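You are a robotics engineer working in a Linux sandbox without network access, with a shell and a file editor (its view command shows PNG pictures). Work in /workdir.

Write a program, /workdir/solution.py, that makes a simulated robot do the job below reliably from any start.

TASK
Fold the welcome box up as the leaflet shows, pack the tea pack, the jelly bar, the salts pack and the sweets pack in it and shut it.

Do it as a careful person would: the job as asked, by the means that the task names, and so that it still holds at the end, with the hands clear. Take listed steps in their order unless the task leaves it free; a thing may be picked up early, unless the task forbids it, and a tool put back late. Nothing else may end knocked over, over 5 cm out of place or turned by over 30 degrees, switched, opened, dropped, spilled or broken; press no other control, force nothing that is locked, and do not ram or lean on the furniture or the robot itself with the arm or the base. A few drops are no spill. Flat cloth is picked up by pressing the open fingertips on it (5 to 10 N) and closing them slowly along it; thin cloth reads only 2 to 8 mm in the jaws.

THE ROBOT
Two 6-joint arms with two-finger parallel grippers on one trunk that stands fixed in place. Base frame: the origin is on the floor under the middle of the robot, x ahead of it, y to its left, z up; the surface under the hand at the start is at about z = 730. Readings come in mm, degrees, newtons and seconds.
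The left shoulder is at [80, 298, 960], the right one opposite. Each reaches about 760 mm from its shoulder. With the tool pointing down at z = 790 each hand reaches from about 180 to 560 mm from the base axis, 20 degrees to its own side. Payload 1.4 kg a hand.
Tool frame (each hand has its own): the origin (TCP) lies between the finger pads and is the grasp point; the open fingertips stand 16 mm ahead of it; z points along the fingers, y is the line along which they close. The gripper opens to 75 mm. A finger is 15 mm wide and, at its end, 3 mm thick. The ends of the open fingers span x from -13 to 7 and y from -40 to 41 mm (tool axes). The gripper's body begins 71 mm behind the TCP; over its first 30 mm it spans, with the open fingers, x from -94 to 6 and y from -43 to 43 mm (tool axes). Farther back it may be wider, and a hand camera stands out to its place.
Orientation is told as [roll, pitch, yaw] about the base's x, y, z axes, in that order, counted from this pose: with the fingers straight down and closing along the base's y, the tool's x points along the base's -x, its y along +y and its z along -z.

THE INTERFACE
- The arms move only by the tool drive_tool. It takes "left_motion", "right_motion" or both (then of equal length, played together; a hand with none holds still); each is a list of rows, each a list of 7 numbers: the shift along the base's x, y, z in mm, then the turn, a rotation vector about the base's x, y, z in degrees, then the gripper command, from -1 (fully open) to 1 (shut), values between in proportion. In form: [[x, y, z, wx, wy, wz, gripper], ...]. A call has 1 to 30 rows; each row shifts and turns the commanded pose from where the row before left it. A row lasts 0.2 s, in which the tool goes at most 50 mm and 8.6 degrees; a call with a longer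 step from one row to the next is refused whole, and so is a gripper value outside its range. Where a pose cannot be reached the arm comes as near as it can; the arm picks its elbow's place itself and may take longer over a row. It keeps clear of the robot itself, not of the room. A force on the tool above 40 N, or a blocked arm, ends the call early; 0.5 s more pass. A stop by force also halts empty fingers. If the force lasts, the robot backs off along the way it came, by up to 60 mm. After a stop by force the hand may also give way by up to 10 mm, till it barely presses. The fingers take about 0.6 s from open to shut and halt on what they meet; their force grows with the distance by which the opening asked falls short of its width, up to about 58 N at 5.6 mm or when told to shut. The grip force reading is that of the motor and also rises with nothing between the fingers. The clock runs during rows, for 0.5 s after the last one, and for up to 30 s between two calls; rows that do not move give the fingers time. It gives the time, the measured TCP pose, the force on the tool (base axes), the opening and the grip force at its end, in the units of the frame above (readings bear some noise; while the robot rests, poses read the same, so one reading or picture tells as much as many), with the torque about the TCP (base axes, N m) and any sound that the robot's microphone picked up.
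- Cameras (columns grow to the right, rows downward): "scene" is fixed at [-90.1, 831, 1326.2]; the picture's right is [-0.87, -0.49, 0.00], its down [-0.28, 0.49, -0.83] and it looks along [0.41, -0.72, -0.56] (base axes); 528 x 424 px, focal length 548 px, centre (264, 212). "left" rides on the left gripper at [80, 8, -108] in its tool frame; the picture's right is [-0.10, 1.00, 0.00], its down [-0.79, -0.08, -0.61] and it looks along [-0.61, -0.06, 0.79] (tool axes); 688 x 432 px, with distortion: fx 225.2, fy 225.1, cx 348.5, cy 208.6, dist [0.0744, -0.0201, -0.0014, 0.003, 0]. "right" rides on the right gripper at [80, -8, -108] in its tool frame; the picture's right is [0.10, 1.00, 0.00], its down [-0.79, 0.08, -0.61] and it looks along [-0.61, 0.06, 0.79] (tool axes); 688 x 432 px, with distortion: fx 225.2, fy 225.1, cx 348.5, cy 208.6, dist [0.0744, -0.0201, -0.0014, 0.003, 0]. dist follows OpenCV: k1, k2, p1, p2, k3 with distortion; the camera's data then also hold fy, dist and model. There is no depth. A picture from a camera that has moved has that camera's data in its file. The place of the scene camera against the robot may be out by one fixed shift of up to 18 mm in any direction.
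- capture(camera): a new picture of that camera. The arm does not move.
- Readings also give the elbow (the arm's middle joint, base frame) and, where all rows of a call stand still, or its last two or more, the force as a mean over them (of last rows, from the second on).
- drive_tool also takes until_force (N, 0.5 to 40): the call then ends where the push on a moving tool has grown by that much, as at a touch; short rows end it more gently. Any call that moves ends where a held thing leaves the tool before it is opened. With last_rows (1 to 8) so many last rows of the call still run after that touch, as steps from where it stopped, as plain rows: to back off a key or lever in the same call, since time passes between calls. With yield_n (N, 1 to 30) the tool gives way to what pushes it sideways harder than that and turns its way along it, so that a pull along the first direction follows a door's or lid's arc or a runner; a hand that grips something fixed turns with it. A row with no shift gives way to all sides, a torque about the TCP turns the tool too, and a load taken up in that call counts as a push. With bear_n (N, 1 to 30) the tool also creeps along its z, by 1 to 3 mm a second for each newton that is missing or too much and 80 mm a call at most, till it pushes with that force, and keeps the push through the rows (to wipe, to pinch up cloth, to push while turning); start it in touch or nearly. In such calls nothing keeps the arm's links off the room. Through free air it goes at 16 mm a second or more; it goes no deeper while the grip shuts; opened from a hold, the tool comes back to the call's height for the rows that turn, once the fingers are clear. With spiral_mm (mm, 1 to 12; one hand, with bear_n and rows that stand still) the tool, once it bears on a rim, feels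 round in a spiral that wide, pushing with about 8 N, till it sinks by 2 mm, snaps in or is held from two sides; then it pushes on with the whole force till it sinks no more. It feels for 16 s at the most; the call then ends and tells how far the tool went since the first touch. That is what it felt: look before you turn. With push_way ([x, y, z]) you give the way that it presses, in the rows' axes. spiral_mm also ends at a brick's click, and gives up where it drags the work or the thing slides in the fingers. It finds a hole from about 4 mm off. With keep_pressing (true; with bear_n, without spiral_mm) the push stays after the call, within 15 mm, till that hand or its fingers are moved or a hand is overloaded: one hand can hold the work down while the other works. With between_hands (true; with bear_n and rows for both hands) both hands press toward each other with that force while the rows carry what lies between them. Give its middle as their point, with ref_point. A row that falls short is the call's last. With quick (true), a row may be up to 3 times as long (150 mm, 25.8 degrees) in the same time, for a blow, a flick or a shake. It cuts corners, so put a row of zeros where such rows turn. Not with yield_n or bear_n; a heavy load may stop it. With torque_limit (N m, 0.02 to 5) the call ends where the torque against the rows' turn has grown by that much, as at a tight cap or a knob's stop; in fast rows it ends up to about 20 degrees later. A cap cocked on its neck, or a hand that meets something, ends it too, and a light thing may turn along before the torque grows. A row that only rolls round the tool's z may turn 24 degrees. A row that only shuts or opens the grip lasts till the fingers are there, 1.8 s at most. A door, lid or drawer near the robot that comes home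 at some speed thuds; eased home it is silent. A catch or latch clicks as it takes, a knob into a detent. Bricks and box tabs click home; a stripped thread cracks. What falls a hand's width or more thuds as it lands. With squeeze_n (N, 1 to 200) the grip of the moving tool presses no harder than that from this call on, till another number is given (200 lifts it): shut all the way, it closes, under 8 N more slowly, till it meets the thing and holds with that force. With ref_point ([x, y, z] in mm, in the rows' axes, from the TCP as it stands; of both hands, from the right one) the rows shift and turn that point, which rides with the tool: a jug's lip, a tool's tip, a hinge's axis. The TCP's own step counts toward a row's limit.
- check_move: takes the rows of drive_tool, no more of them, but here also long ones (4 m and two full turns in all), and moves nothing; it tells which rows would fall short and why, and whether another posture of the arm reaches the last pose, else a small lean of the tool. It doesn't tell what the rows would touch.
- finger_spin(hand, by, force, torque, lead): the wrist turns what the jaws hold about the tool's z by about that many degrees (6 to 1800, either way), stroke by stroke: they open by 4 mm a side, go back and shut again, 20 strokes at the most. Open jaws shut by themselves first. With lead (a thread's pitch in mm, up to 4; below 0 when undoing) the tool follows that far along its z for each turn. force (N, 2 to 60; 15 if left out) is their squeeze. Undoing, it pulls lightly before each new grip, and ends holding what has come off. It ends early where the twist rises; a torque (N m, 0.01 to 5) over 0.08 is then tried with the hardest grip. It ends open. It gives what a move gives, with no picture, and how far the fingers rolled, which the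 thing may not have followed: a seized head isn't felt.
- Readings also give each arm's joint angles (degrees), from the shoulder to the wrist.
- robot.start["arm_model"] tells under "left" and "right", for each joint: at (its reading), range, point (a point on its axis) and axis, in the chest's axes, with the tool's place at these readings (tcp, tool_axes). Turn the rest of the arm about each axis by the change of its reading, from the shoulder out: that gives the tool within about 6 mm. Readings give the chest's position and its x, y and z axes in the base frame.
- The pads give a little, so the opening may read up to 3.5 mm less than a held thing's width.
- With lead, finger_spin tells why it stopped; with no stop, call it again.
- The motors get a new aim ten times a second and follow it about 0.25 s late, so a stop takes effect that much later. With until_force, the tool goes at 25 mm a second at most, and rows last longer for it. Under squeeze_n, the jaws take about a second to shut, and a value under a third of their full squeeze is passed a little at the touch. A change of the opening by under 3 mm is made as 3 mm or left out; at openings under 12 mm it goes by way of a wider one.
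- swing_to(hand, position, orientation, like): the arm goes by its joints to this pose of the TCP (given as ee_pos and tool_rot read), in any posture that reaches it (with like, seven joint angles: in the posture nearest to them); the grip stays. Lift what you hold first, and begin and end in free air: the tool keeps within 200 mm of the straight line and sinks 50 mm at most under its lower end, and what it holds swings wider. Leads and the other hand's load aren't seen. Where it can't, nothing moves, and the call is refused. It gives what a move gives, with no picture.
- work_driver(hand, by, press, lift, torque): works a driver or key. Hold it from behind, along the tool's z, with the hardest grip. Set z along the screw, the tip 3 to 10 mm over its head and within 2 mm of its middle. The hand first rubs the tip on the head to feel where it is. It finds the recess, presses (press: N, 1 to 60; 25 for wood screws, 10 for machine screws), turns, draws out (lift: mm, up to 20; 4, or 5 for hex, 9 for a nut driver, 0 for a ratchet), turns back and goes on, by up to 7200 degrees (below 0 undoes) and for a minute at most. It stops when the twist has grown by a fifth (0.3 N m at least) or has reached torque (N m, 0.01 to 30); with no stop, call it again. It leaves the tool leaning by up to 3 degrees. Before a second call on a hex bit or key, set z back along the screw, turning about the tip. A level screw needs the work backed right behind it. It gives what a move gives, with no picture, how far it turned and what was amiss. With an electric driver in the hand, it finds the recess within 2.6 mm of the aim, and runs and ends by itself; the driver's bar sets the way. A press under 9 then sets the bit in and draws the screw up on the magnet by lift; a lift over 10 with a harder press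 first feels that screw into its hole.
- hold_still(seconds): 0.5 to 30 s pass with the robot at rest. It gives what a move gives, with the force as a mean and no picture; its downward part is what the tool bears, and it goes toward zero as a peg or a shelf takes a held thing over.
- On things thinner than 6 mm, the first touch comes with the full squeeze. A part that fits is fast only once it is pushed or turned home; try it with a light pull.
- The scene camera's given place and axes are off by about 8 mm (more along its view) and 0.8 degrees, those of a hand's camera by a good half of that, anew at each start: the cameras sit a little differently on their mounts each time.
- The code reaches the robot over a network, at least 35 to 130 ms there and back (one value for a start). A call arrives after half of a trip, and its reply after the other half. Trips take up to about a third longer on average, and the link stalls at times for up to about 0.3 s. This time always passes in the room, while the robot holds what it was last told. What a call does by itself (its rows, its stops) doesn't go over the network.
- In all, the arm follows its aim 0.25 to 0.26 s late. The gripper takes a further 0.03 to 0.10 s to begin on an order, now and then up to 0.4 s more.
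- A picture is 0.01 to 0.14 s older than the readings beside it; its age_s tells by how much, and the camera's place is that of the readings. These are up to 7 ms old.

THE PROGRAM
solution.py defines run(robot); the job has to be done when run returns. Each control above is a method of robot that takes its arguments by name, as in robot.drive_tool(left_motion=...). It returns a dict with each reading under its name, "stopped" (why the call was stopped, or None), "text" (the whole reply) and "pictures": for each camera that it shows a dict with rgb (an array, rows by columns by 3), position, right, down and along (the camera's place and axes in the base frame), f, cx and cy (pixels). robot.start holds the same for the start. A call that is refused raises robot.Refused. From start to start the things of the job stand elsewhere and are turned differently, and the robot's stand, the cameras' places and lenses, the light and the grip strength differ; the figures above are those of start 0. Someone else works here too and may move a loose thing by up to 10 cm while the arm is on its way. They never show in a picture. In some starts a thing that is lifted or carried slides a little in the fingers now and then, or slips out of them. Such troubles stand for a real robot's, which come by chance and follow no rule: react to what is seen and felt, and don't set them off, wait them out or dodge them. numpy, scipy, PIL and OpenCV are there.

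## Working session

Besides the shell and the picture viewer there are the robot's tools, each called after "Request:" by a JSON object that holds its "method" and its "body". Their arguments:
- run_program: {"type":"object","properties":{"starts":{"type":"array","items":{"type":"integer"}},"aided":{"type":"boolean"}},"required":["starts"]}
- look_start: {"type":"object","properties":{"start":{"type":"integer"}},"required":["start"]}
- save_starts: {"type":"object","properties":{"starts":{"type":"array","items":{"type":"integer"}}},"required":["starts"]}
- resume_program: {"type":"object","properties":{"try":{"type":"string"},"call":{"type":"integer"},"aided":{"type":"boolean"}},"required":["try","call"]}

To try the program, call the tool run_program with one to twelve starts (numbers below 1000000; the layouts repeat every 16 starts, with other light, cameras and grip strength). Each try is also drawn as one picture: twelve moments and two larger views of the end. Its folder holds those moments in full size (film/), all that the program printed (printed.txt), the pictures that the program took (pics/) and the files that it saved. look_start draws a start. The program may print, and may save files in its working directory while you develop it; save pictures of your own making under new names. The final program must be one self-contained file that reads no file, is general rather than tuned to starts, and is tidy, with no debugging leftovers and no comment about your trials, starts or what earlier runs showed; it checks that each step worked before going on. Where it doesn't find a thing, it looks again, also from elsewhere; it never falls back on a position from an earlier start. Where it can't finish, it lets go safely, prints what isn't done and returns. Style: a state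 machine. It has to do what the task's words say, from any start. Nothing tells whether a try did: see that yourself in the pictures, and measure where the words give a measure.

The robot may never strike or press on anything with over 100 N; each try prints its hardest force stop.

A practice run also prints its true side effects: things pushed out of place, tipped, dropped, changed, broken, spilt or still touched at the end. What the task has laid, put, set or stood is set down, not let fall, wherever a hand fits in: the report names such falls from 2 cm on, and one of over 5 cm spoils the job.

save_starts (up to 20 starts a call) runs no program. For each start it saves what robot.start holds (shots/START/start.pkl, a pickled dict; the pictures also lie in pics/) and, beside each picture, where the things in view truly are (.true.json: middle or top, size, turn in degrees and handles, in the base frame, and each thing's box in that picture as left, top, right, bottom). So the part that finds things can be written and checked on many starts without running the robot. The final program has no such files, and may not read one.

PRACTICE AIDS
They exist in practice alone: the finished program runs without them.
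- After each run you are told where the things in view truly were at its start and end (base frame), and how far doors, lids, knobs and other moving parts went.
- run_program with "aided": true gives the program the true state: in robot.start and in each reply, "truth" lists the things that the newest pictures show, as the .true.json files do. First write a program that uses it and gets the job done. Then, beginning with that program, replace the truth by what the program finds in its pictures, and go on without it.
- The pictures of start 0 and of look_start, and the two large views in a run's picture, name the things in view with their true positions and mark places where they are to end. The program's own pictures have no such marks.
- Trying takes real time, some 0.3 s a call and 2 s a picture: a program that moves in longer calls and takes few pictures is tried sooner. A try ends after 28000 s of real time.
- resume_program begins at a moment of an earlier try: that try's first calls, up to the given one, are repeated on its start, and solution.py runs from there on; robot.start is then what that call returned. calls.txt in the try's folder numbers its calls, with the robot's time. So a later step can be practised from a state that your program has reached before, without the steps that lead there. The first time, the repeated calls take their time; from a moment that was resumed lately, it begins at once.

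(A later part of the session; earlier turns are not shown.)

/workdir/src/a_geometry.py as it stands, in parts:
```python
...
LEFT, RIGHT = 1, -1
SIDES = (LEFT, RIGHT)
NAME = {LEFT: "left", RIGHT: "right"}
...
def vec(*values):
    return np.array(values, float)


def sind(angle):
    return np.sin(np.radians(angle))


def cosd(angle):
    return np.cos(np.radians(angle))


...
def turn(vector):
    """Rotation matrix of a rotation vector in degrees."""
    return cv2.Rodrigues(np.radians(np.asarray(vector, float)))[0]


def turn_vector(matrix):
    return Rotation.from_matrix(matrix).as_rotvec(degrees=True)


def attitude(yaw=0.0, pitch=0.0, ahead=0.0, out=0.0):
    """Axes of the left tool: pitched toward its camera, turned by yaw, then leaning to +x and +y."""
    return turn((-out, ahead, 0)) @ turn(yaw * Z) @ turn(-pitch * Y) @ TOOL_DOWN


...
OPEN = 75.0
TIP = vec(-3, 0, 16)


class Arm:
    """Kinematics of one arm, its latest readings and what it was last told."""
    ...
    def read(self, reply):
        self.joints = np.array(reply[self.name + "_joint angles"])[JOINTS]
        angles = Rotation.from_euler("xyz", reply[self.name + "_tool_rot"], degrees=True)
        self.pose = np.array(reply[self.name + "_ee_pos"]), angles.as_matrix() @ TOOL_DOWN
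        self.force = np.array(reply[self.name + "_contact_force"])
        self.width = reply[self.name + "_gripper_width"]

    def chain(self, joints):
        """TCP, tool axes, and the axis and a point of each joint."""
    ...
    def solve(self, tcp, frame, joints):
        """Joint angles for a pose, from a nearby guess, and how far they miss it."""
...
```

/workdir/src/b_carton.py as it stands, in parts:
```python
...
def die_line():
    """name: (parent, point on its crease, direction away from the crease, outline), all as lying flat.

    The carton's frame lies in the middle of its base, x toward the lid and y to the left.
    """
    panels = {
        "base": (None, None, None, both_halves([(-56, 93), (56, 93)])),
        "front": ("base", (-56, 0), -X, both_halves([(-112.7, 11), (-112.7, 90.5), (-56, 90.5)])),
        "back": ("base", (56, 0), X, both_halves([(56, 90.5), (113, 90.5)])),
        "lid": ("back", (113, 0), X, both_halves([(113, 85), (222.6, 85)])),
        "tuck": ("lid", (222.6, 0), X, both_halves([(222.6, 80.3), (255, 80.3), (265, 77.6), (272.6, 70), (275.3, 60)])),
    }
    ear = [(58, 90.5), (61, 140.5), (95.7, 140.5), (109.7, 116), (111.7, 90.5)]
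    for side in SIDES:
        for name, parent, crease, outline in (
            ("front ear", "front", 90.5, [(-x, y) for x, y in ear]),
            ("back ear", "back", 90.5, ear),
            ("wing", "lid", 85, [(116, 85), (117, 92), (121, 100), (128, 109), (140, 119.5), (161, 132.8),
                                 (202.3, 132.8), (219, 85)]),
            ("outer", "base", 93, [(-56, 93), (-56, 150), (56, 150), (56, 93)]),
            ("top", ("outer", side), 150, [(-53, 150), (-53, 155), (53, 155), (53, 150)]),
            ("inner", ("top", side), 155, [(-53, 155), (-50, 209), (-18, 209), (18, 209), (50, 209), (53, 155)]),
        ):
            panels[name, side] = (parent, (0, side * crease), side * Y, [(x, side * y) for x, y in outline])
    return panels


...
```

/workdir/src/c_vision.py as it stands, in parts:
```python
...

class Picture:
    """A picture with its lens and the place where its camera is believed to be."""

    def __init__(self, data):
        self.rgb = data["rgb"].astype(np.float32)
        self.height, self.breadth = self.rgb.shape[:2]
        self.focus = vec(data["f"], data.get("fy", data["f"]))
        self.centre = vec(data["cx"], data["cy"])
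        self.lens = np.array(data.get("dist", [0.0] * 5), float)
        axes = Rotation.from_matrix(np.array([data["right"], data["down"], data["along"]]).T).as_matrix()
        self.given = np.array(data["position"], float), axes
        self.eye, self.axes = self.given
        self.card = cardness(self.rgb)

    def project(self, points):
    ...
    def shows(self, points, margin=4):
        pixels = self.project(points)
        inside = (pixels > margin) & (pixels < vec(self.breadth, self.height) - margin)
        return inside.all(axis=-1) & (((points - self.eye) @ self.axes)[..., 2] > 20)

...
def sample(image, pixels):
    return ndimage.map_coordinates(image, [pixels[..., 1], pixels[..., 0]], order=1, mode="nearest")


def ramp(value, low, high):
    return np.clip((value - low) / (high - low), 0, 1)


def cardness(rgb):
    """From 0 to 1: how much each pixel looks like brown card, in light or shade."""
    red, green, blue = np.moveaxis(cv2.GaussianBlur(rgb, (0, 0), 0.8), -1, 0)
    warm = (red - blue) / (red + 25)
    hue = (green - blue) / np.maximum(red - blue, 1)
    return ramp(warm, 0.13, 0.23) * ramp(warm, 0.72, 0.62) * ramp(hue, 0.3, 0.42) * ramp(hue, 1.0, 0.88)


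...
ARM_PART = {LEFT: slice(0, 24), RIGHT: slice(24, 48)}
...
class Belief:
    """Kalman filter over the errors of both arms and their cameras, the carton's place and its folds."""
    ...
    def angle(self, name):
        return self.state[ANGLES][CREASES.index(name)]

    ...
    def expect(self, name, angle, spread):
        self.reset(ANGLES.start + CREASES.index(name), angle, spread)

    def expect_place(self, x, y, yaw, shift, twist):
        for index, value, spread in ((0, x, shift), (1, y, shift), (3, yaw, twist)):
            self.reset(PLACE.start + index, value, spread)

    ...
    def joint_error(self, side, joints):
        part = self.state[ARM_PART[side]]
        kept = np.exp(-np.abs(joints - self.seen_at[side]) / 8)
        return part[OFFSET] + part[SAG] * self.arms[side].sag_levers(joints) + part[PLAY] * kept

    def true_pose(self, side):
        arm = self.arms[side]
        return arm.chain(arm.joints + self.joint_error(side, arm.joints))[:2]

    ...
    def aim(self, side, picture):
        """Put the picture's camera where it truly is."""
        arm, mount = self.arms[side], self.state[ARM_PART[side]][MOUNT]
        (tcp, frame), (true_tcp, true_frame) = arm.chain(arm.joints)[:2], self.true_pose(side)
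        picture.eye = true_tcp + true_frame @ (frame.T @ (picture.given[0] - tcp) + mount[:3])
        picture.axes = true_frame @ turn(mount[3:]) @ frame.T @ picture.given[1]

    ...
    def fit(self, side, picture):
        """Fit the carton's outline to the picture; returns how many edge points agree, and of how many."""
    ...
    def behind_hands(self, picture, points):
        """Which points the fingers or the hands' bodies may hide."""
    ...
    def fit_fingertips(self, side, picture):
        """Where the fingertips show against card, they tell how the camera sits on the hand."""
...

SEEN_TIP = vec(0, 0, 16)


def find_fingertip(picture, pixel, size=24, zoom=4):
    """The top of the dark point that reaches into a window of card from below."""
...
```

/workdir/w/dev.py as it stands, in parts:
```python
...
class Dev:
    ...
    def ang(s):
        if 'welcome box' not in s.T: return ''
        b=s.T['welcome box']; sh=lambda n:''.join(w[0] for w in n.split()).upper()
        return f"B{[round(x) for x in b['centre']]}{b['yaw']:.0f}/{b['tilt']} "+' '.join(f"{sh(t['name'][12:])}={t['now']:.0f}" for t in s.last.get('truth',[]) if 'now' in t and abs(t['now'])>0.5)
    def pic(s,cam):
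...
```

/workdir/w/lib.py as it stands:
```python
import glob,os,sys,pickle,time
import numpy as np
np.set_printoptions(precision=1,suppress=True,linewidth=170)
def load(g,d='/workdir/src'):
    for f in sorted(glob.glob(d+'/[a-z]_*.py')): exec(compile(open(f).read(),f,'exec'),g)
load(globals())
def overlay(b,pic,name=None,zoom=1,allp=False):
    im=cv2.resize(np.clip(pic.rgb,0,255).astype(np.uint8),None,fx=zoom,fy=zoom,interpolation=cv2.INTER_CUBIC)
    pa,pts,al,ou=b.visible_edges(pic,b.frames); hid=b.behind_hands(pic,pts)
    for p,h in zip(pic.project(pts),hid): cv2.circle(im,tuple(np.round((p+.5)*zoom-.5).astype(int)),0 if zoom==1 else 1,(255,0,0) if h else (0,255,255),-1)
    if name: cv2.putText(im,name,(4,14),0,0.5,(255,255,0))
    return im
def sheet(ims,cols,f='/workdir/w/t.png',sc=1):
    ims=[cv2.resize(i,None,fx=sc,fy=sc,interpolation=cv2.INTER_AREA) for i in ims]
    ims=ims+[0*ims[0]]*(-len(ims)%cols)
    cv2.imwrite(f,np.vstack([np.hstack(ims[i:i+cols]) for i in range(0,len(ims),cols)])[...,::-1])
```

View /workdir/w/t.png

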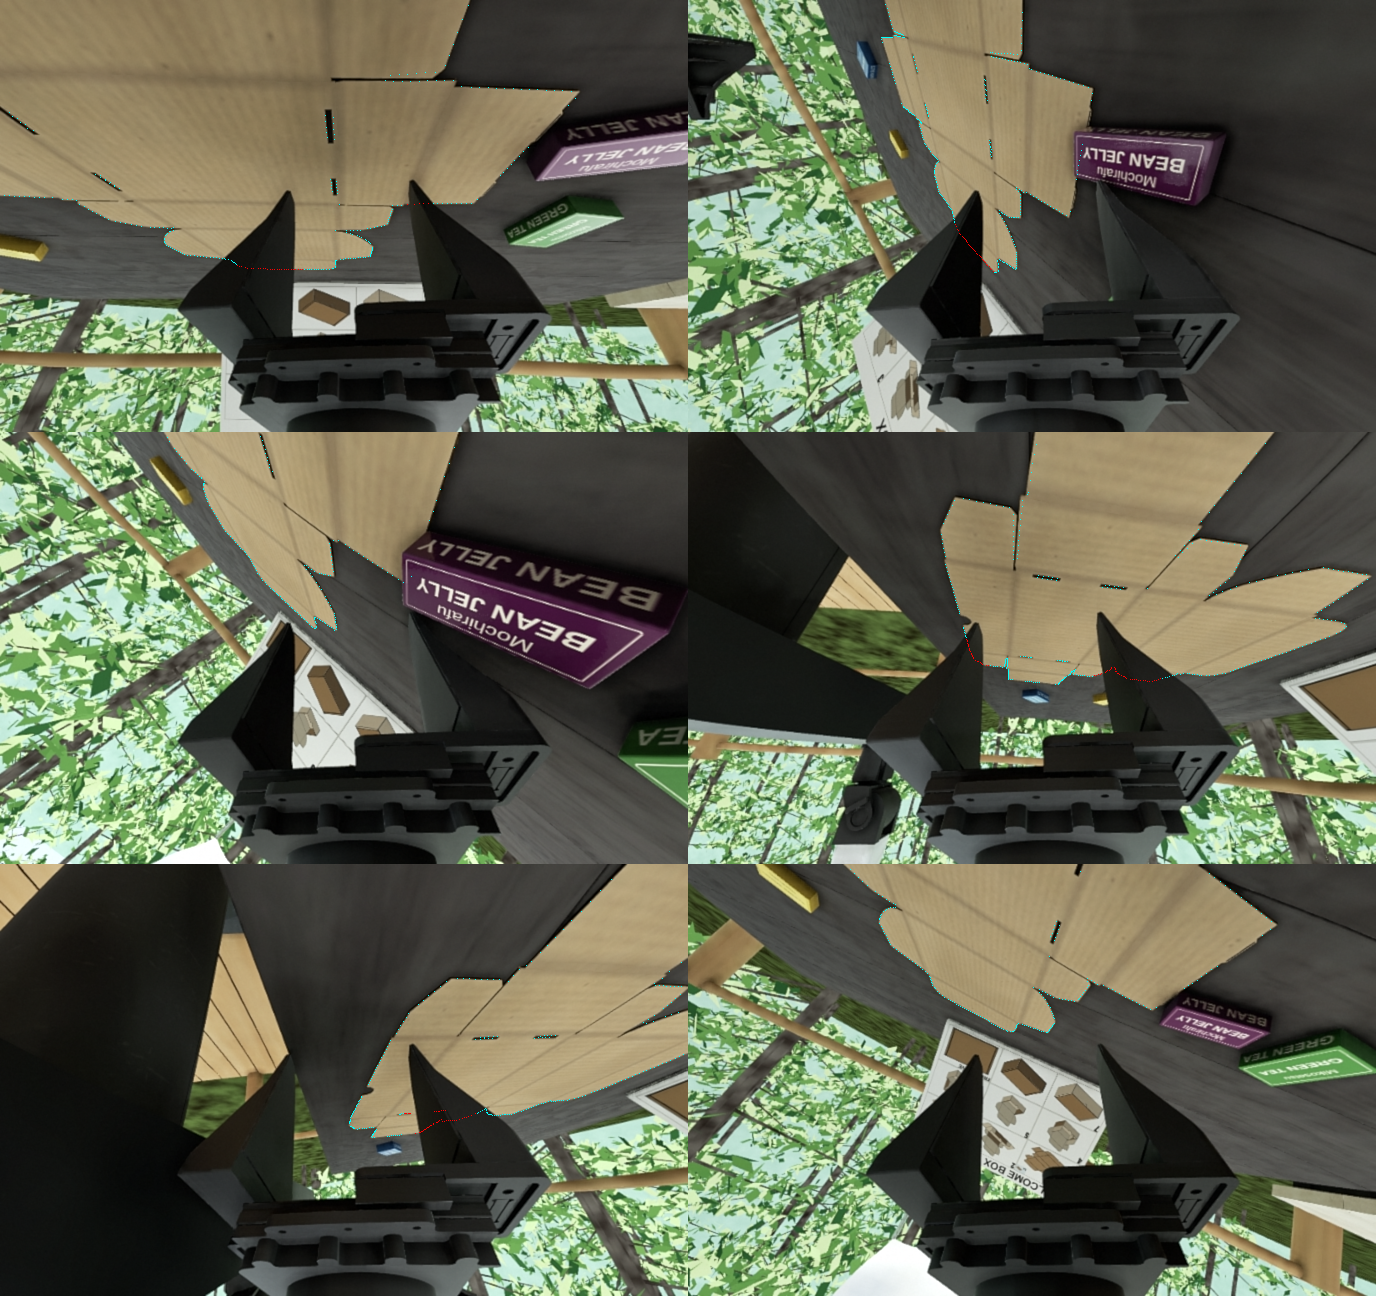

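```bash
cd /workdir; cat > w/t9.py <<'E'
from lib import *
# colour of card and table in all saved starts
for s in range(16):
    d=pickle.load(open(f'shots/{s}/start.pkl','rb')); import json
    T={}
    for c in ['scene','left','right']:
        for t in json.load(open(f'shots/{s}/pics/000_{c}.true.json'))['things']: T[t['name']]=t
    b=T['welcome box']; o=''
    for c in('left','right'):
        pic=Picture(d['pictures'][c]); g=np.array([(x,y,0) for x in range(-90,200,10) for y in range(-60,61,10)],float)@turn((b['yaw']+90)*Z).T+b['centre']
        ok=pic.shows(g); v=np.stack([sample(pic.rgb[...,k],pic.project(g[ok])) for k in range(3)],-1); v=v[v[:,0]>110]
        if len(v)>3:
            m=np.median(v,0); tb=np.median(pic.rgb[20:150][(pic.rgb[20:150].max(-1)<120)],0)
            o+=f" {m.astype(int)} w{(m[0]-m[2])/(m[0]+25):.2f} h{(m[1]-m[2])/(m[0]-m[2]):.2f} T{tb.astype(int)} w{(tb[0]-tb[2])/(tb[0]+25):.2f}|"
    print(s,o)
L=pickle.load(open(f'runs/012_start29/log.pkl','rb'))
p=[e for e in L['log'] if e['kind']=='pic'][1]['pic']['rgb']; print(p[100,340],p[20,340],p[20,100])
E
python3 w/t9.py
```

```text
0  [171 150 115] w0.28 h0.62 T[64 59 55] w0.10| [187 163 119] w0.32 h0.64 T[59 54 47] w0.14|
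1  [190 164 122] w0.32 h0.61 T[69 63 57] w0.13| [189 170 129] w0.28 h0.68 T[64 62 57] w0.08|
2  [168 155 120] w0.25 h0.73 T[69 65 57] w0.13| [207 192 151] w0.24 h0.73 T[92 93 80] w0.10|
3  [193 176 126] w0.31 h0.74 T[74 71 62] w0.12| [193 160 109] w0.38 h0.61 T[63 56 46] w0.19|
4  [197 173 128] w0.31 h0.65 T[71 67 60] w0.11| [169 149 109] w0.31 h0.67 T[58 56 50] w0.10|
5  [166 153 118] w0.25 h0.72 T[66 64 60] w0.07| [191 173 133] w0.27 h0.68 T[64 62 56] w0.09|
6  [192 172 129] w0.29 h0.69 T[63 60 53] w0.11| [172 155 115] w0.29 h0.71 T[55 54 48] w0.09|
7  [173 165 125] w0.24 h0.84 T[64 65 59] w0.06| [179 161 122] w0.28 h0.69 T[59 57 52] w0.08|
8  [172 147 108] w0.33 h0.60 T[69 61 53] w0.17| [198 174 128] w0.31 h0.66 T[74 69 60] w0.14|
9  [185 159 117] w0.32 h0.61 T[67 62 57] w0.11| [186 170 130] w0.27 h0.72 T[62 64 50] w0.14|
10  [168 153 119] w0.26 h0.70 T[65 64 59] w0.07| [194 176 136] w0.26 h0.69 T[68 68 62] w0.06|
11  [174 151 111] w0.31 h0.64 T[65 61 56] w0.10| [166 142 105] w0.32 h0.60 T[59 55 50] w0.11|
12  [190 176 139] w0.24 h0.73 T[76 75 72] w0.04| [193 167 128] w0.30 h0.60 T[74 71 60] w0.14|
13  [171 154 116] w0.28 h0.69 T[56 55 51] w0.06| [156 138 104] w0.29 h0.67 T[49 48 45] w0.05|
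14  [194 171 132] w0.28 h0.63 T[76 70 65] w0.11| [191 185 152] w0.18 h0.85 T[79 80 78] w0.01|
15  [191 158 109] w0.38 h0.60 T[58 56 51] w0.08| [189 162 115] w0.34 h0.63 T[64 59 51] w0.15|
[200 194 157] [176 164 123] [202 197 153]
```

```bash
cd /workdir; cat > w/t10.py <<'E'
from lib import *
for run in('011_start8','010_start13','009_start13','008_start13'):
  L=pickle.load(open(f'runs/{run}/log.pkl','rb')); r0={**L['log'][0]['r'],'arm_model':L['arm_model']}
  for s in SIDES:
    a=Arm(s,r0); T=[];E=[]
    for e in L['log']:
        if e['kind']!='go': continue
        if 'out of reach' in e['r']['text'] or 'bear' in e['r']['text']: break
        if e['r']['stopped']: continue
        a.read(e['r']); qc,_=a.solve(*e['cmd'][a.name],a.joints); p,R,A,P=a.chain(a.joints)
        T.append(-(np.cross(A,p-P)@a.force/1000+A@np.array(e['r'][a.name+'_wrist_torque']))); E.append(np.radians(qc-a.joints))
    T,E=np.array(T),np.array(E)
    if len(T)>4: print(run,s,len(T),' '.join(f'{np.polyfit(E[:,j],T[:,j],1)[0]:.1f}(r{np.corrcoef(E[:,j],T[:,j])[0,1]:.2f},{np.degrees(np.abs(E[:,j]).max()):.1f})' for j in range(6)))
E
python3 w/t10.py
```

```text
011_start8 1 9 -1.5(r-0.01,0.1) -14.5(r-0.44,0.3) 25.5(r0.34,0.2) 1.6(r0.05,0.4) -0.9(r-0.06,0.4) 5.9(r0.05,0.0)
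011_start8 -1 9 36.9(r0.48,0.6) 95.1(r0.96,2.7) 46.9(r0.92,1.5) 8.3(r0.72,3.6) 4.7(r0.46,2.3) 8.3(r0.86,0.9)
010_start13 1 22 -22.3(r-0.08,0.1) 53.6(r0.17,0.1) 5.3(r0.04,0.2) -59.8(r-0.25,0.1) -3.4(r-0.06,0.2) -6.3(r-0.09,0.1)
010_start13 -1 22 28.8(r0.47,0.4) 55.2(r0.76,2.2) 16.3(r0.41,1.8) 9.5(r0.70,5.5) 10.5(r0.52,1.5) 7.0(r0.69,0.9)
009_start13 1 14 69.3(r0.21,0.1) 3.3(r0.04,0.2) 12.1(r0.21,0.4) -20.0(r-0.31,0.3) -1.3(r-0.03,0.3) 17.8(r0.24,0.1)
009_start13 -1 14 89.4(r0.94,1.7) 76.5(r0.98,5.3) 42.6(r0.94,1.9) 9.1(r0.98,10.3) 7.6(r0.79,3.9) 7.5(r0.49,0.6)
008_start13 1 16 10230.2(r0.05,0.1) -15255.0(r-0.23,0.2) -4.4(r-0.02,0.4) 10520.4(r0.21,0.3) -6998.7(r-0.04,0.3) 4939.5(r0.20,0.1)
008_start13 -1 16 31.2(r0.35,0.3) 19.9(r0.57,0.6) 18.0(r0.30,0.7) -6.3(r-0.10,0.6) -8.7(r-0.29,0.4) 2.5(r0.37,0.5)
```

```bash
cd /workdir/src; python3 - <<'E'
import re
s=open('c_vision.py').read()
s=s.replace('''    def __init__(self, data):
        self.rgb = data["rgb"].astype(np.float32)''','''    def __init__(self, data, balance=None):
        self.raw = data["rgb"].astype(np.float32)
        self.rgb = self.raw * (first_balance(self.raw) if balance is None else balance).astype(np.float32)''')
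s=s.replace('''def cardness(rgb):''','''def first_balance(rgb):
    """Channel gains that take out the colour cast, judged by the dim, nearly grey pixels."""
    top, bottom = rgb.max(axis=-1), rgb.min(axis=-1)
    grey = rgb[(top > 40) & (top < 110) & (bottom > 0.68 * top)]
    gains = GREY / grey.mean(axis=0) if len(grey) > 500 else np.ones(3)
    return gains / gains[1]


def cardness(rgb):''')
s=s.replace('''class Picture:''','''GREY, BROWN = vec(1.04, 1, 0.915), vec(1.13, 1, 0.75)


class Picture:''')
s=s.replace('''ramp(warm, 0.13, 0.23) * ramp(warm, 0.72, 0.62) * ramp(hue, 0.3, 0.42) * ramp(hue, 1.0, 0.88)''','''ramp(warm, 0.14, 0.22) * ramp(warm, 0.66, 0.56) * ramp(hue, 0.3, 0.42) * ramp(hue, 1.0, 0.88)''')
s=s.replace('''SEEN_TIP = vec(0, 0, 16)


''','')
open('c_vision.py','w').write(s)
s=open('a_geometry.py').read()
s=s.replace('''TIP = vec(-3, 0, 16)
''','''TIP, SEEN_TIP = vec(0, 0, 16), vec(7, 0, 12.5)
STIFFNESS = np.radians(vec(80, 80, 80, 10, 10, 10)) * 1000
''')
open('a_geometry.py','w').write(s)
E
cat > d_motion.py <<'E'


# ----------------------------------------------------------------------------- moving

MIRROR = np.diag([1.0, -1.0, 1.0])
ROW_TIME, CALL_ROWS = 0.2, 30


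class Goal:
    """Where a point of the tool (its anchor) truly is to be, and the force that it is to press with there."""

    def __init__(self, point, frame, width, anchor=TIP, push=(0, 0, 0)):
        self.point, self.frame, self.width = np.array(point, float), frame, width
        self.anchor, self.push = np.array(anchor, float), np.array(push, float)

    @property
    def tcp(self):
        return self.point - self.frame @ self.anchor

    def shifted(self, by=(0, 0, 0), width=None, push=(0, 0, 0)):
        return Goal(self.point + by, self.frame, self.width if width is None else width, self.anchor, push)


class Hands:
    """Moves the arms to goals and keeps the belief up to date."""

    def __init__(self, robot):
        self.robot = robot
        self.arms = {side: Arm(side, robot.start) for side in SIDES}
        self.belief = Belief(self.arms, table=730.0)
        self.balance = {}
        self.goal = {side: self.here(side) for side in SIDES}

    def here(self, side, anchor=TIP):
        tcp, frame = self.belief.true_pose(side)
        return Goal(tcp + frame @ anchor, frame, self.arms[side].told_width, anchor)

    def at(self, side, point, frame, width, finger=0, push=(0, 0, 0), anchor=TIP):
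        """A goal in the carton's frame (z from the table), given for the left hand and mirrored for the right."""
        place, flip = self.belief.place, np.eye(3) if side == LEFT else MIRROR
        axes = turn(place[3] * Z) @ flip
        return Goal(place[:3] + axes @ point - CARD / 2 * Z, axes @ frame @ flip, width,
                    flip @ (anchor + finger * width / 2 * Y), axes @ push)

    def local(self, side, point):
        """The inverse of at, for a point."""
        place = self.belief.place
        return (point - place[:3] + CARD / 2 * Z) @ turn(place[3] * Z) * vec(1, side, 1)

    def plan(self, side, goals):
        """The poses that the arm has to be told for these goals, and the worst miss among them."""
        arm, poses, worst = self.arms[side], [], 0.0
        joints = arm.joints
        for goal in goals:
            true, miss = arm.solve(goal.tcp, goal.frame, joints)
            joints = true - self.belief.joint_error(side, true - self.belief.joint_error(side, true))
            _, _, axes, pivots = arm.chain(true)
            told = joints + np.cross(axes, goal.point - pivots) @ goal.push / STIFFNESS
            worst = max(worst, miss + 3 * np.abs(told - np.clip(told, *arm.limits.T)).max())
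            poses.append((*arm.chain(told)[:2], goal.width))
        return poses, worst

    def reaches(self, side, *goals):
        return self.plan(side, goals)[1] < 1

    def move(self, paths, speed=180.0, spin=42.0, rest=0, **options):
        """Play paths = {side: goal or goals}; paths of equal length keep in step."""
        paths = {side: path if isinstance(path, list) else [path] for side, path in paths.items()}
        legs = {}
        for side, path in paths.items():
            poses, arm = self.plan(side, path)[0], self.arms[side]
            legs[side] = [(b[0] - a[0], turn_vector(b[1] @ a[1].T), a[2], b[2])
                          for a, b in zip([(*arm.told, arm.told_width)] + poses, poses)]
        counts = {side: [int(np.ceil(max(np.linalg.norm(leg[0]) / speed, np.linalg.norm(leg[1]) / spin,
                                         abs(leg[3] - leg[2]) / 125, 0.01) / ROW_TIME)) for leg in legs[side]]
                  for side in paths}
        if len({len(path) for path in paths.values()}) == 1:
            counts = dict.fromkeys(paths, np.max(list(counts.values()), axis=0))
        rows = {side: [[*(shift / count), *(rotation / count), 1 - 2 * np.clip(width / OPEN, 0, 1)]
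                       for (shift, rotation, _, width), count in zip(legs[side], counts[side]) for _ in range(count)]
                for side in paths}
        length = max(map(len, rows.values())) + rest
        for side in paths:
            rows[side] += [[0.0] * 6 + rows[side][-1][6:]] * (length - len(rows[side]))
            self.goal[side] = paths[side][-1]
        for first in range(0, length, CALL_ROWS):
            if not self.drive({side: rows[side][first:first + CALL_ROWS] for side in paths}, options):
                return False
        return True

    def drive(self, rows, options):
        """One call of drive_tool; False if it was stopped or fell short."""
        motions = {NAME[side] + "_motion": np.array(rows[side], float).tolist() for side in rows}
        reply = self.robot.drive_tool(**motions, **options)
        whole = True
        for side, arm in self.arms.items():
            arm.read(reply)
            for row in rows.get(side, []):
                arm.told = arm.told[0] + row[:3], turn(row[3:6]) @ arm.told[1]
                arm.told_width = (1 - row[6]) * OPEN / 2
            if reply["stopped"] or arm.name + " hand out of reach" in reply["text"]:
                arm.told, whole = arm.pose, False
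        self.reply = reply
        return whole

    def miss(self, side):
        """Where the anchor of the latest goal truly is, from that goal."""
        return self.here(side, self.goal[side].anchor).point - self.goal[side].point

    def settle(self, side, tolerance=1.5):
        """Make up for what friction in the joints has left of the way."""
        goal, extra = self.goal[side], np.zeros(3)
        for _ in range(2):
            miss = self.miss(side)
            if np.linalg.norm(miss) < tolerance:
                break
            extra -= miss
            self.move({side: goal.shifted(extra)})
            self.goal[side] = goal

    def picture(self, side):
        data = self.robot.capture(camera=NAME[side])["pictures"][NAME[side]]
        picture = Picture(data, self.balance.get(side))
        self.belief.aim(side, picture)
        return picture

    def look(self, side):
        """Take a picture and learn from it where the hand and the carton are."""
        picture = self.picture(side)
        picture.agree, picture.total = self.belief.fit(side, picture)
        if self.arms[side].width > 40 and picture.agree > 40:
            self.belief.fit_fingertips(side, picture)
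        if side not in self.balance and picture.agree > 100:
            floor = np.array([(x, y, 0) for x in range(-45, 46, 10) for y in range(-75, 76, 10)])
            floor = floor @ turn(self.belief.place[3] * Z).T + self.belief.place[:3]
            pixels = picture.project(floor[picture.shows(floor) & ~self.belief.behind_hands(picture, floor)])
            if len(pixels) > 30:
                gains = BROWN / np.median([sample(picture.raw[..., k], pixels) for k in range(3)], axis=1)
                self.balance[side] = gains / gains[1]
        return picture
E
cat > /workdir/w/aid.py <<'E'
"""dev wrapper: logging, truth, checkpoints"""
import sys; sys.path.insert(0,'/workdir/w')
from lib import *
import builtins,re,traceback
def short(n):
    w=n.replace('welcome box ','').split(); return ''.join(x[0] for x in w).upper() if len(w)>1 or w[0]!='lid' else 'LID'
class Spy:
    def __init__(s,robot):
        s.r=robot; s.start=robot.start; s.Refused=robot.Refused; s.n=0; s.T={}; s.now=[]; s.t=0; s.note(robot.start)
    def note(s,r):
        s.t=r.get('time_s',s.t)
        if r.get('truth'):
            s.now=r['truth']
            for t in r['truth']: s.T[t['name']]=t
    def __getattr__(s,k):
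        f=getattr(s.r,k)
        def g(**kw):
            r=f(**kw); s.n+=1; s.note(r); s.last=r; return r
        return g
    def ang(s):
        b=s.T.get('welcome box')
        if not b: return ''
        return f"B{[round(x) for x in b['centre']]}{b['yaw']+90:.0f}"+(f"/{b['tilt']}" if b['tilt'] else '')+' '+' '.join(f"{short(t['name'])}={t['now']:.0f}" for t in s.now if 'now' in t and abs(t['now'])>0.5)
def cname(n):
    return {'front':'FW','back':'BW','lid':'LID','tuck':'TF'}[n] if isinstance(n,str) else 'LR'[n[1]<0]+{'front ear':'FE','back ear':'BE','wing':'LW','outer':'OW','top':'WT','inner':'IW'}[n[0]]
_drive,_look,_picture=Hands.drive,Hands.look,Hands.picture
VERB=[1]
def fm(v): return '('+' '.join(f'{x:.0f}' if abs(x)>=20 else f'{x:.1f}' for x in v)+')'
def drive(s,rows,opt):
    ok=_drive(s,rows,opt); r=s.reply
    ex='' if ok else ' !! '+(r['stopped'] or '')[:70]+' '.join(l[l.find('row'):][:110] for l in r['text'].split('\n') if 'out of reach' in l)
    snd=[l for l in r['text'].split('\n') if 'sound' in l or 'heard' in l]
    if VERB[0] or not ok or snd:
        print(s.robot.n,f"t{r['time_s']:.0f}",' | '.join(f"{NAME[h][0]} {fm(s.local(h,s.here(h,s.goal[h].anchor).point))} e{fm(s.miss(h))} F{fm(s.arms[h].force)} w{s.arms[h].width:.0f}" for h in rows),s.robot.ang(),ex,*snd)
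    return ok
def picture(s,side):
    p=_picture(s,side); n=s.robot.n
    pickle.dump(dict(side=side,state=dump(s),truth=s.robot.now,data={k:v for k,v in s.robot.last['pictures'][NAME[side]].items()}),open(f'p{n:03d}.pkl','wb'))
    return p
def look(s,side):
    p0=s.here(side).point; p=_look(s,side); b=s.belief
    cv2.imwrite(f'o{s.robot.n:03d}.jpg',overlay(b,p,f'{s.robot.n} {NAME[side]}')[...,::-1])
    if VERB[0]: print(s.robot.n,' look',NAME[side][0],f'{p.agree}/{p.total}','d',fm(s.here(side).point-p0),'P',fm(b.place),' '.join(f'{cname(n)}~{b.angle(n):.0f}' for n in CREASES if abs(b.angle(n))>1.5),'|',s.robot.ang())
    return p
Hands.drive,Hands.look,Hands.picture=drive,look,picture
def dump(s):
    return pickle.dumps({k:v for k,v in s.__dict__.items() if k!='robot'})
def undump(cls,robot,blob):
    s=cls.__new__(cls); s.__dict__.update(pickle.loads(blob)); s.robot=robot; return s
def mark(s,name):
    pickle.dump(dict(state=dump(s),n=s.robot.n,t=s.robot.t,T=s.robot.T),open(f'mark_{name}.pkl','wb')); print('MARK',name,'call',s.robot.n,'t',s.robot.t)
def resume(cls,robot,run,name):
    m=pickle.load(open(glob.glob(f'/workdir/runs/{run}*/mark_{name}.pkl')[0],'rb')); robot.n=m['n']; robot.T={**m['T'],**robot.T}
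    print('resumed',run,name,m['t'],robot.t); return undump(cls,robot,m['state'])
def truth_angles(s,spread=1):
    k={cname(n):n for n in CREASES}
    for t in s.robot.now:
        if 'now' in t: s.belief.expect(k[short(t['name'])],t['now'],spread)
def truth_place(s,shift=6,twist=2):
    b=s.robot.T['welcome box']; s.belief.expect_place(*b['centre'][:2],b['yaw']+90,shift,twist)
def main(f):
    def run(robot):
        o=open('out.txt','w',buffering=1); p=builtins.print
        builtins.print=lambda *a,**k: p(*a,**{**k,'file':o})
        try: f(Spy(robot),int(re.findall(r'start(\d+)',os.getcwd())[-1]))
        except Exception: print(traceback.format_exc())
        builtins.print=p
    return run
E
cat > /workdir/solution.py <<'E'
import sys; sys.path.insert(0,'/workdir/w')
from aid import *
@main
def run(robot,st):
    H=Hands(robot); truth_place(H,10,3); k=(st-13)//16
    for P,R in(((0,130,150),attitude(0,0)),((0,100,70),attitude(-90,0,0,15)),((0,95,50),attitude(0,25,0,20))):
        H.move({s:H.at(s,P,R,75) for s in SIDES})
        for s in SIDES: H.look(s)
    for s in SIDES: print(H.belief.state[ARM_PART[s]])
    if k==0:
        H.move({LEFT:H.at(LEFT,(0,200,130),attitude(0,10),75)}); s=RIGHT
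        for pitch,out in((-10,5),(0,5),(10,5),(20,5),(30,5),(40,5),(25,20),(25,35),(25,50),(10,60),(10,68),(0,45),(0,-5),(25,-5)):
            R=attitude(0,pitch,0,out); f=1 if out>0 else -1
            H.move({s:H.at(s,(0,60,12),R,75,f)})
            H.move({s:H.at(s,(0,60,1.6),R,75,f,push=(0,0,-4))},speed=40); H.look(s)
            g=H.here(s,H.goal[s].anchor); print('TOUCH',pitch,out,H.local(s,g.point),'down in tool',np.round(-g.frame[2],3).tolist())
            H.move({s:H.at(s,(0,60,12),R,75,f)})
        return
    pitch=(0,0,25,12)[k]; s=RIGHT
    H.move({LEFT:H.at(LEFT,(0,10,15),attitude(0,25,0,20),0),s:H.at(s,(0,220,15),attitude(0,pitch,0,7),75,1)})
    H.move({LEFT:H.at(LEFT,(0,10,1.6),attitude(0,25,0,20),0,push=(0,0,-15))},speed=50); H.look(s)
    H.move({s:H.at(s,(0,216,0),attitude(0,pitch,0,7),75,1,push=(0,0,-2))},speed=40)
    H.move({s:H.at(s,(0,209,0),attitude(0,pitch,0,7),75,1,push=(0,-4.5,-2))},speed=40); H.look(s)
    def pose(a):
        p=vec(0,152.5+56.5*cosd(a),56.5*sind(a)); return H.at(s,p,attitude(0,pitch,0,7+a),75,1,push=(0,-3*cosd(a),-3*sind(a)))
    for a in(5,10,20,30,40,50,60):
        H.move({s:pose(a)},speed=60,spin=25)
    truth_angles(H); H.look(s)
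    H.move({s:H.at(s,(0,230,60),attitude(0,pitch,0,45),75,1)}); truth_angles(H); H.look(s)
    mark(H,'a')
E
cat > /workdir/w/sh.py <<'E'
#!/usr/bin/env python3
# sh.py run-glob cols scale n1 n2 ... : sheet of overlays (o###.jpg) 
import sys,glob,cv2,numpy as np
fs=[]
for run in sorted(glob.glob('/workdir/runs/'+sys.argv[1]+'*')):
    al=sorted(glob.glob(run+'/o*.jpg'))
    for a in sys.argv[4:]:
        if ':' in a: i,j=a.split(':'); fs+=al[int(i) if i else None:int(j) if j else None]
        else: fs+=glob.glob(run+f'/o{int(a):03d}.jpg')
c=int(sys.argv[2]); sc=float(sys.argv[3]); ims=[cv2.resize(cv2.imread(f),None,fx=sc,fy=sc,interpolation=cv2.INTER_AREA) for f in fs]
ims+=[0*ims[0]]*(-len(ims)%c); cv2.imwrite('/workdir/w/t.png',np.vstack([np.hstack(ims[i:i+c]) for i in range(0,len(ims),c)]))
E
```

```text
(no output)
```

Request:
{"method": "run_program", "body": {"starts": [13,29,45], "aided": true}}

```text
start 13: the program ran to its end; ended at 63 s after 66 calls; force stops 0; side effects: none; picture: runs/013_start13/film.png
truly, at the start (base frame, mm): welcome box middle [361.0, -5.0, 731.0], turned -91.0 degrees; tea pack middle [442.0, 287.0, 738.0], turned -10.0 degrees; welcome box inside top [365.0, -6.0, 732.0], turned -91.0 degrees; jelly bar middle [342.0, 247.0, 738.0], turned -78.0 degrees; salts pack middle [350.0, -344.0, 738.0], turned 119.0 degrees; sweets pack middle [513.0, -325.0, 738.0], turned 50.0 degrees; welcome box right wall top middle [358.0, -158.0, 731.0], turned to 0.0 degrees (shut 90.0, open 0.0); welcome box right outer wall middle [359.0, -127.0, 731.0], turned to -0.0 degrees (shut 90.0, open 0.0); welcome box right inner wall middle [358.0, -189.0, 731.0], turned to 0.0 degrees (shut 90.0, open 0.0); welcome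 box right back ear middle [442.0, -122.0, 731.0], turned to 0.0 degrees (shut 90.0, open 0.0); welcome box right front ear middle [276.0, -120.0, 731.0], turned to -0.0 degrees (shut 90.0, open 0.0); welcome box left front ear middle [280.0, 111.0, 731.0], turned to -0.0 degrees (shut 90.0, open 0.0); welcome box left outer wall middle [363.0, 116.0, 731.0], turned to -0.0 degrees (shut 90.0, open 0.0); welcome box left wall top middle [363.0, 147.0, 731.0], turned to 0.0 degrees (shut 90.0, open 0.0); welcome box left inner wall middle [364.0, 178.0, 731.0], turned to 0.0 degrees (shut 90.0, open 0.0); welcome box back wall middle [445.0, -7.0, 731.0], turned to -0.0 degrees (shut 90.0, open 0.0)
truly, at the end (base frame, mm): welcome box middle [364.0, -2.0, 731.0], turned -91.0 degrees; tea pack middle [442.0, 287.0, 738.0], turned -10.0 degrees; welcome box inside top [368.0, -2.0, 732.0], turned -91.0 degrees; jelly bar middle [343.0, 250.0, 738.0], turned -78.0 degrees; salts pack middle [350.0, -344.0, 738.0], turned 119.0 degrees; sweets pack middle [513.0, -325.0, 738.0], turned 50.0 degrees; welcome box right outer wall middle [362.0, -124.0, 731.0], turned to 0.0 degrees (shut 90.0, open 0.0); welcome box right wall top middle [362.0, -154.0, 731.0], turned to -0.0 degrees (shut 90.0, open 0.0); welcome box right front ear middle [279.0, -116.0, 731.0], turned to 0.0 degrees (shut 90.0, open 0.0); welcome box right inner wall middle [361.0, -185.0, 731.0], turned to -0.0 degrees (shut 90.0, open 0.0); welcome box right back ear middle [445.0, -118.0, 731.0], turned to 0.0 degrees (shut 90.0, open 0.0); welcome box front wall middle [280.0, 0.0, 731.0], turned to 0.1 degrees (shut 90.0, open 0.0); welcome box back wall middle [448.0, -3.0, 731.0], turned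 to -0.0 degrees (shut 90.0, open 0.0); welcome box left inner wall middle [366.0, 182.0, 731.0], turned to 0.2 degrees (shut 90.0, open 0.0); welcome box left wall top middle [366.0, 151.0, 731.0], turned to 0.3 degrees (shut 90.0, open 0.0); welcome box left outer wall middle [365.0, 120.0, 731.0], turned to 0.1 degrees (shut 90.0, open 0.0)
truly, parts that move: welcome box right wall top turns from 90 (shut) to 0 (open) degrees: 0 at the start, 0 to 0 on the way, -0 at the end; welcome box right outer wall turns from 90 (shut) to 0 (open) degrees: -0 at the start, -0 to -0 on the way, 0 at the end; welcome box right inner wall turns from 90 (shut) to 0 (open) degrees: 0 at the start, 0 to 0 on the way, -0 at the end; welcome box right back ear turns from 90 (shut) to 0 (open) degrees: 0 at the start, 0 to 0 on the way, 0 at the end; welcome box right front ear turns from 90 (shut) to 0 (open) degrees: -0 at the start, -0 to -0 on the way, 0 at the end; welcome box left front ear turns from 90 (shut) to 0 (open) degrees: -0 at the start, -0 to -0 on the way, -0 at the end; welcome box left outer wall turns from 90 (shut) to 0 (open) degrees: -0 at the start, -0 to 0.2 on the way, 0.1 at the end; welcome box left wall top turns from 90 (shut) to 0 (open) degrees: 0 at the start, 0 to 0.3 on the way, 0.3 at the end

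start 29: the program ran to its end; ended at 25 s after 25 calls; force stops 0; side effects: welcome box is still touched; picture: runs/013_start29/film.png
truly, at the start (base frame, mm): welcome box middle [361.0, -5.0, 731.0], turned -91.0 degrees; tea pack middle [442.0, 287.0, 738.0], turned -10.0 degrees; welcome box inside top [365.0, -6.0, 732.0], turned -91.0 degrees; jelly bar middle [342.0, 247.0, 738.0], turned -78.0 degrees; salts pack middle [350.0, -344.0, 738.0], turned 119.0 degrees; sweets pack middle [513.0, -325.0, 738.0], turned 50.0 degrees; welcome box left inner wall middle [364.0, 178.0, 731.0], turned to 0.0 degrees (shut 90.0, open 0.0); welcome box left wall top middle [363.0, 147.0, 731.0], turned to 0.0 degrees (shut 90.0, open 0.0); welcome box left outer wall middle [363.0, 116.0, 731.0], turned to -0.0 degrees (shut 90.0, open 0.0); welcome box left front ear middle [280.0, 111.0, 731.0], turned to -0.0 degrees (shut 90.0, open 0.0); welcome box left back ear middle [446.0, 109.0, 731.0], turned to 0.0 degrees (shut 90.0, open 0.0); welcome box left lid wing middle [532.0, 98.0, 731.0], turned to 0.0 degrees (shut 90.0, open 0.0); welcome box front wall middle [277.0, -4.0, 731.0], turned to 0.0 degrees (shut 90.0, open 0.0); welcome box back wall middle [445.0, -7.0, 731.0], turned to -0.0 degrees (shut 90.0, open 0.0); welcome box right front ear middle [276.0, -120.0, 731.0], turned to -0.0 degrees (shut 90.0, open 0.0); welcome box right wall top middle [358.0, -158.0, 731.0], turned to 0.0 degrees (shut 90.0, open 0.0)
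truly, at the end (base frame, mm): welcome box middle [361.0, -6.0, 731.0], turned -91.0 degrees; tea pack middle [442.0, 287.0, 738.0], turned -10.0 degrees; welcome box inside top [365.0, -6.0, 732.0], turned -91.0 degrees; jelly bar middle [342.0, 247.0, 738.0], turned -78.0 degrees; salts pack middle [350.0, -344.0, 738.0], turned 119.0 degrees; sweets pack middle [513.0, -325.0, 738.0], turned 50.0 degrees; welcome box front wall middle [277.0, -4.0, 731.0], turned to 0.0 degrees (shut 90.0, open 0.0); welcome box left outer wall middle [363.0, 116.0, 731.0], turned to 0.0 degrees (shut 90.0, open 0.0); welcome box right inner wall middle [358.0, -189.0, 733.0], turned to 1.2 degrees (shut 90.0, open 0.0); welcome box back wall middle [445.0, -7.0, 731.0], turned to 0.0 degrees (shut 90.0, open 0.0); welcome box left front ear middle [280.0, 111.0, 731.0], turned to 0.0 degrees (shut 90.0, open 0.0); welcome box right wall top middle [358.0, -158.0, 731.0], turned to 1.1 degrees (shut 90.0, open 0.0); welcome box left wall top middle [363.0, 147.0, 731.0], turned to -0.0 degrees (shut 90.0, open 0.0); welcome box left back ear middle [446.0, 109.0, 731.0], turned to 0.0 degrees (shut 90.0, open 0.0); welcome box right outer wall middle [359.0, -128.0, 731.0], turned to 0.4 degrees (shut 90.0, open 0.0); welcome box left inner wall middle [364.0, 178.0, 731.0], turned to -0.0 degrees (shut 90.0, open 0.0)
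truly, parts that move: welcome box left inner wall turns from 90 (shut) to 0 (open) degrees: 0 at the start, 0 to 0 on the way, -0 at the end; welcome box left wall top turns from 90 (shut) to 0 (open) degrees: 0 at the start, 0 to 0 on the way, -0 at the end; welcome box left outer wall turns from 90 (shut) to 0 (open) degrees: -0 at the start, -0 to -0 on the way, 0 at the end; welcome box left front ear turns from 90 (shut) to 0 (open) degrees: -0 at the start, -0 to -0 on the way, 0 at the end; welcome box left back ear turns from 90 (shut) to 0 (open) degrees: 0 at the start, 0 to 0 on the way, 0 at the end; welcome box left lid wing turns from 90 (shut) to 0 (open) degrees: 0 at the start, 0 to 0 on the way, 0 at the end; welcome box front wall turns from 90 (shut) to 0 (open) degrees: 0 at the start, 0 to 0 on the way, 0 at the end; welcome box back wall turns from 90 (shut) to 0 (open) degrees: -0 at the start, -0 to -0 on the way, 0 at the end

start 45: the program ran to its end; ended at 24 s after 25 calls; force stops 0; side effects: welcome box is still touched; picture: runs/013_start45/film.png
truly, at the start (base frame, mm): welcome box middle [361.0, -5.0, 731.0], turned -91.0 degrees; tea pack middle [442.0, 287.0, 738.0], turned -10.0 degrees; welcome box inside top [365.0, -6.0, 732.0], turned -91.0 degrees; jelly bar middle [342.0, 247.0, 738.0], turned -78.0 degrees; salts pack middle [350.0, -344.0, 738.0], turned 119.0 degrees; sweets pack middle [513.0, -325.0, 738.0], turned 50.0 degrees; welcome box right inner wall middle [358.0, -189.0, 731.0], turned to 0.0 degrees (shut 90.0, open 0.0); welcome box right wall top middle [358.0, -158.0, 731.0], turned to 0.0 degrees (shut 90.0, open 0.0); welcome box left front ear middle [280.0, 111.0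, 731.0], turned to -0.0 degrees (shut 90.0, open 0.0); welcome box left outer wall middle [363.0, 116.0, 731.0], turned to -0.0 degrees (shut 90.0, open 0.0); welcome box right outer wall middle [359.0, -127.0, 731.0], turned to -0.0 degrees (shut 90.0, open 0.0); welcome box left wall top middle [363.0, 147.0, 731.0], turned to 0.0 degrees (shut 90.0, open 0.0); welcome box left inner wall middle [364.0, 178.0, 731.0], turned to 0.0 degrees (shut 90.0, open 0.0); welcome box right front ear middle [276.0, -120.0, 731.0], turned to -0.0 degrees (shut 90.0, open 0.0); welcome box right back ear middle [442.0, -122.0, 731.0], turned to 0.0 degrees (shut 90.0, open 0.0); welcome box front wall middle [277.0, -4.0, 731.0], turned to 0.0 degrees (shut 90.0, open 0.0)
truly, at the end (base frame, mm): welcome box middle [361.0, -6.0, 731.0], turned -91.0 degrees; tea pack middle [442.0, 287.0, 738.0], turned -10.0 degrees; welcome box inside top [365.0, -6.0, 732.0], turned -91.0 degrees; jelly bar middle [342.0, 247.0, 738.0], turned -78.0 degrees; salts pack middle [350.0, -344.0, 738.0], turned 119.0 degrees; sweets pack middle [513.0, -325.0, 738.0], turned 50.0 degrees; welcome box front wall middle [277.0, -4.0, 731.0], turned to 0.0 degrees (shut 90.0, open 0.0); welcome box left outer wall middle [363.0, 116.0, 731.0], turned to 0.0 degrees (shut 90.0, open 0.0); welcome box right inner wall middle [358.0, -189.0, 731.0], turned to 0.5 degrees (shut 90.0, open 0.0); welcome box back wall middle [446.0, -7.0, 731.0], turned to 0.0 degrees (shut 90.0, open 0.0); welcome box left front ear middle [280.0, 111.0, 731.0], turned to 0.0 degrees (shut 90.0, open 0.0); welcome box right wall top middle [358.0, -158.0, 731.0], turned to 0.4 degrees (shut 90.0, open 0.0); welcome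 box left wall top middle [363.0, 147.0, 731.0], turned to -0.0 degrees (shut 90.0, open 0.0); welcome box left back ear middle [446.0, 109.0, 731.0], turned to 0.0 degrees (shut 90.0, open 0.0); welcome box right outer wall middle [359.0, -128.0, 731.0], turned to 0.0 degrees (shut 90.0, open 0.0); welcome box left inner wall middle [364.0, 178.0, 731.0], turned to -0.0 degrees (shut 90.0, open 0.0)
truly, parts that move: welcome box right inner wall turns from 90 (shut) to 0 (open) degrees: 0 at the start, 0 to 1.3 on the way, 0.5 at the end; welcome box right wall top turns from 90 (shut) to 0 (open) degrees: 0 at the start, 0 to 1.5 on the way, 0.4 at the end; welcome box left front ear turns from 90 (shut) to 0 (open) degrees: -0 at the start, -0 to -0 on the way, 0 at the end; welcome box left outer wall turns from 90 (shut) to 0 (open) degrees: -0 at the start, -0 to -0 on the way, 0 at the end; welcome box right outer wall turns from 90 (shut) to 0 (open) degrees: -0 at the start, -0 to 2 on the way, 0 at the end; welcome box left wall top turns from 90 (shut) to 0 (open) degrees: 0 at the start, 0 to 0 on the way, -0 at the end; welcome box left inner wall turns from 90 (shut) to 0 (open) degrees: 0 at the start, 0 to 0 on the way, -0 at the end; welcome box right front ear turns from 90 (shut) to 0 (open) degrees: -0 at the start, -0 to -0 on the way, 0 at the end
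```

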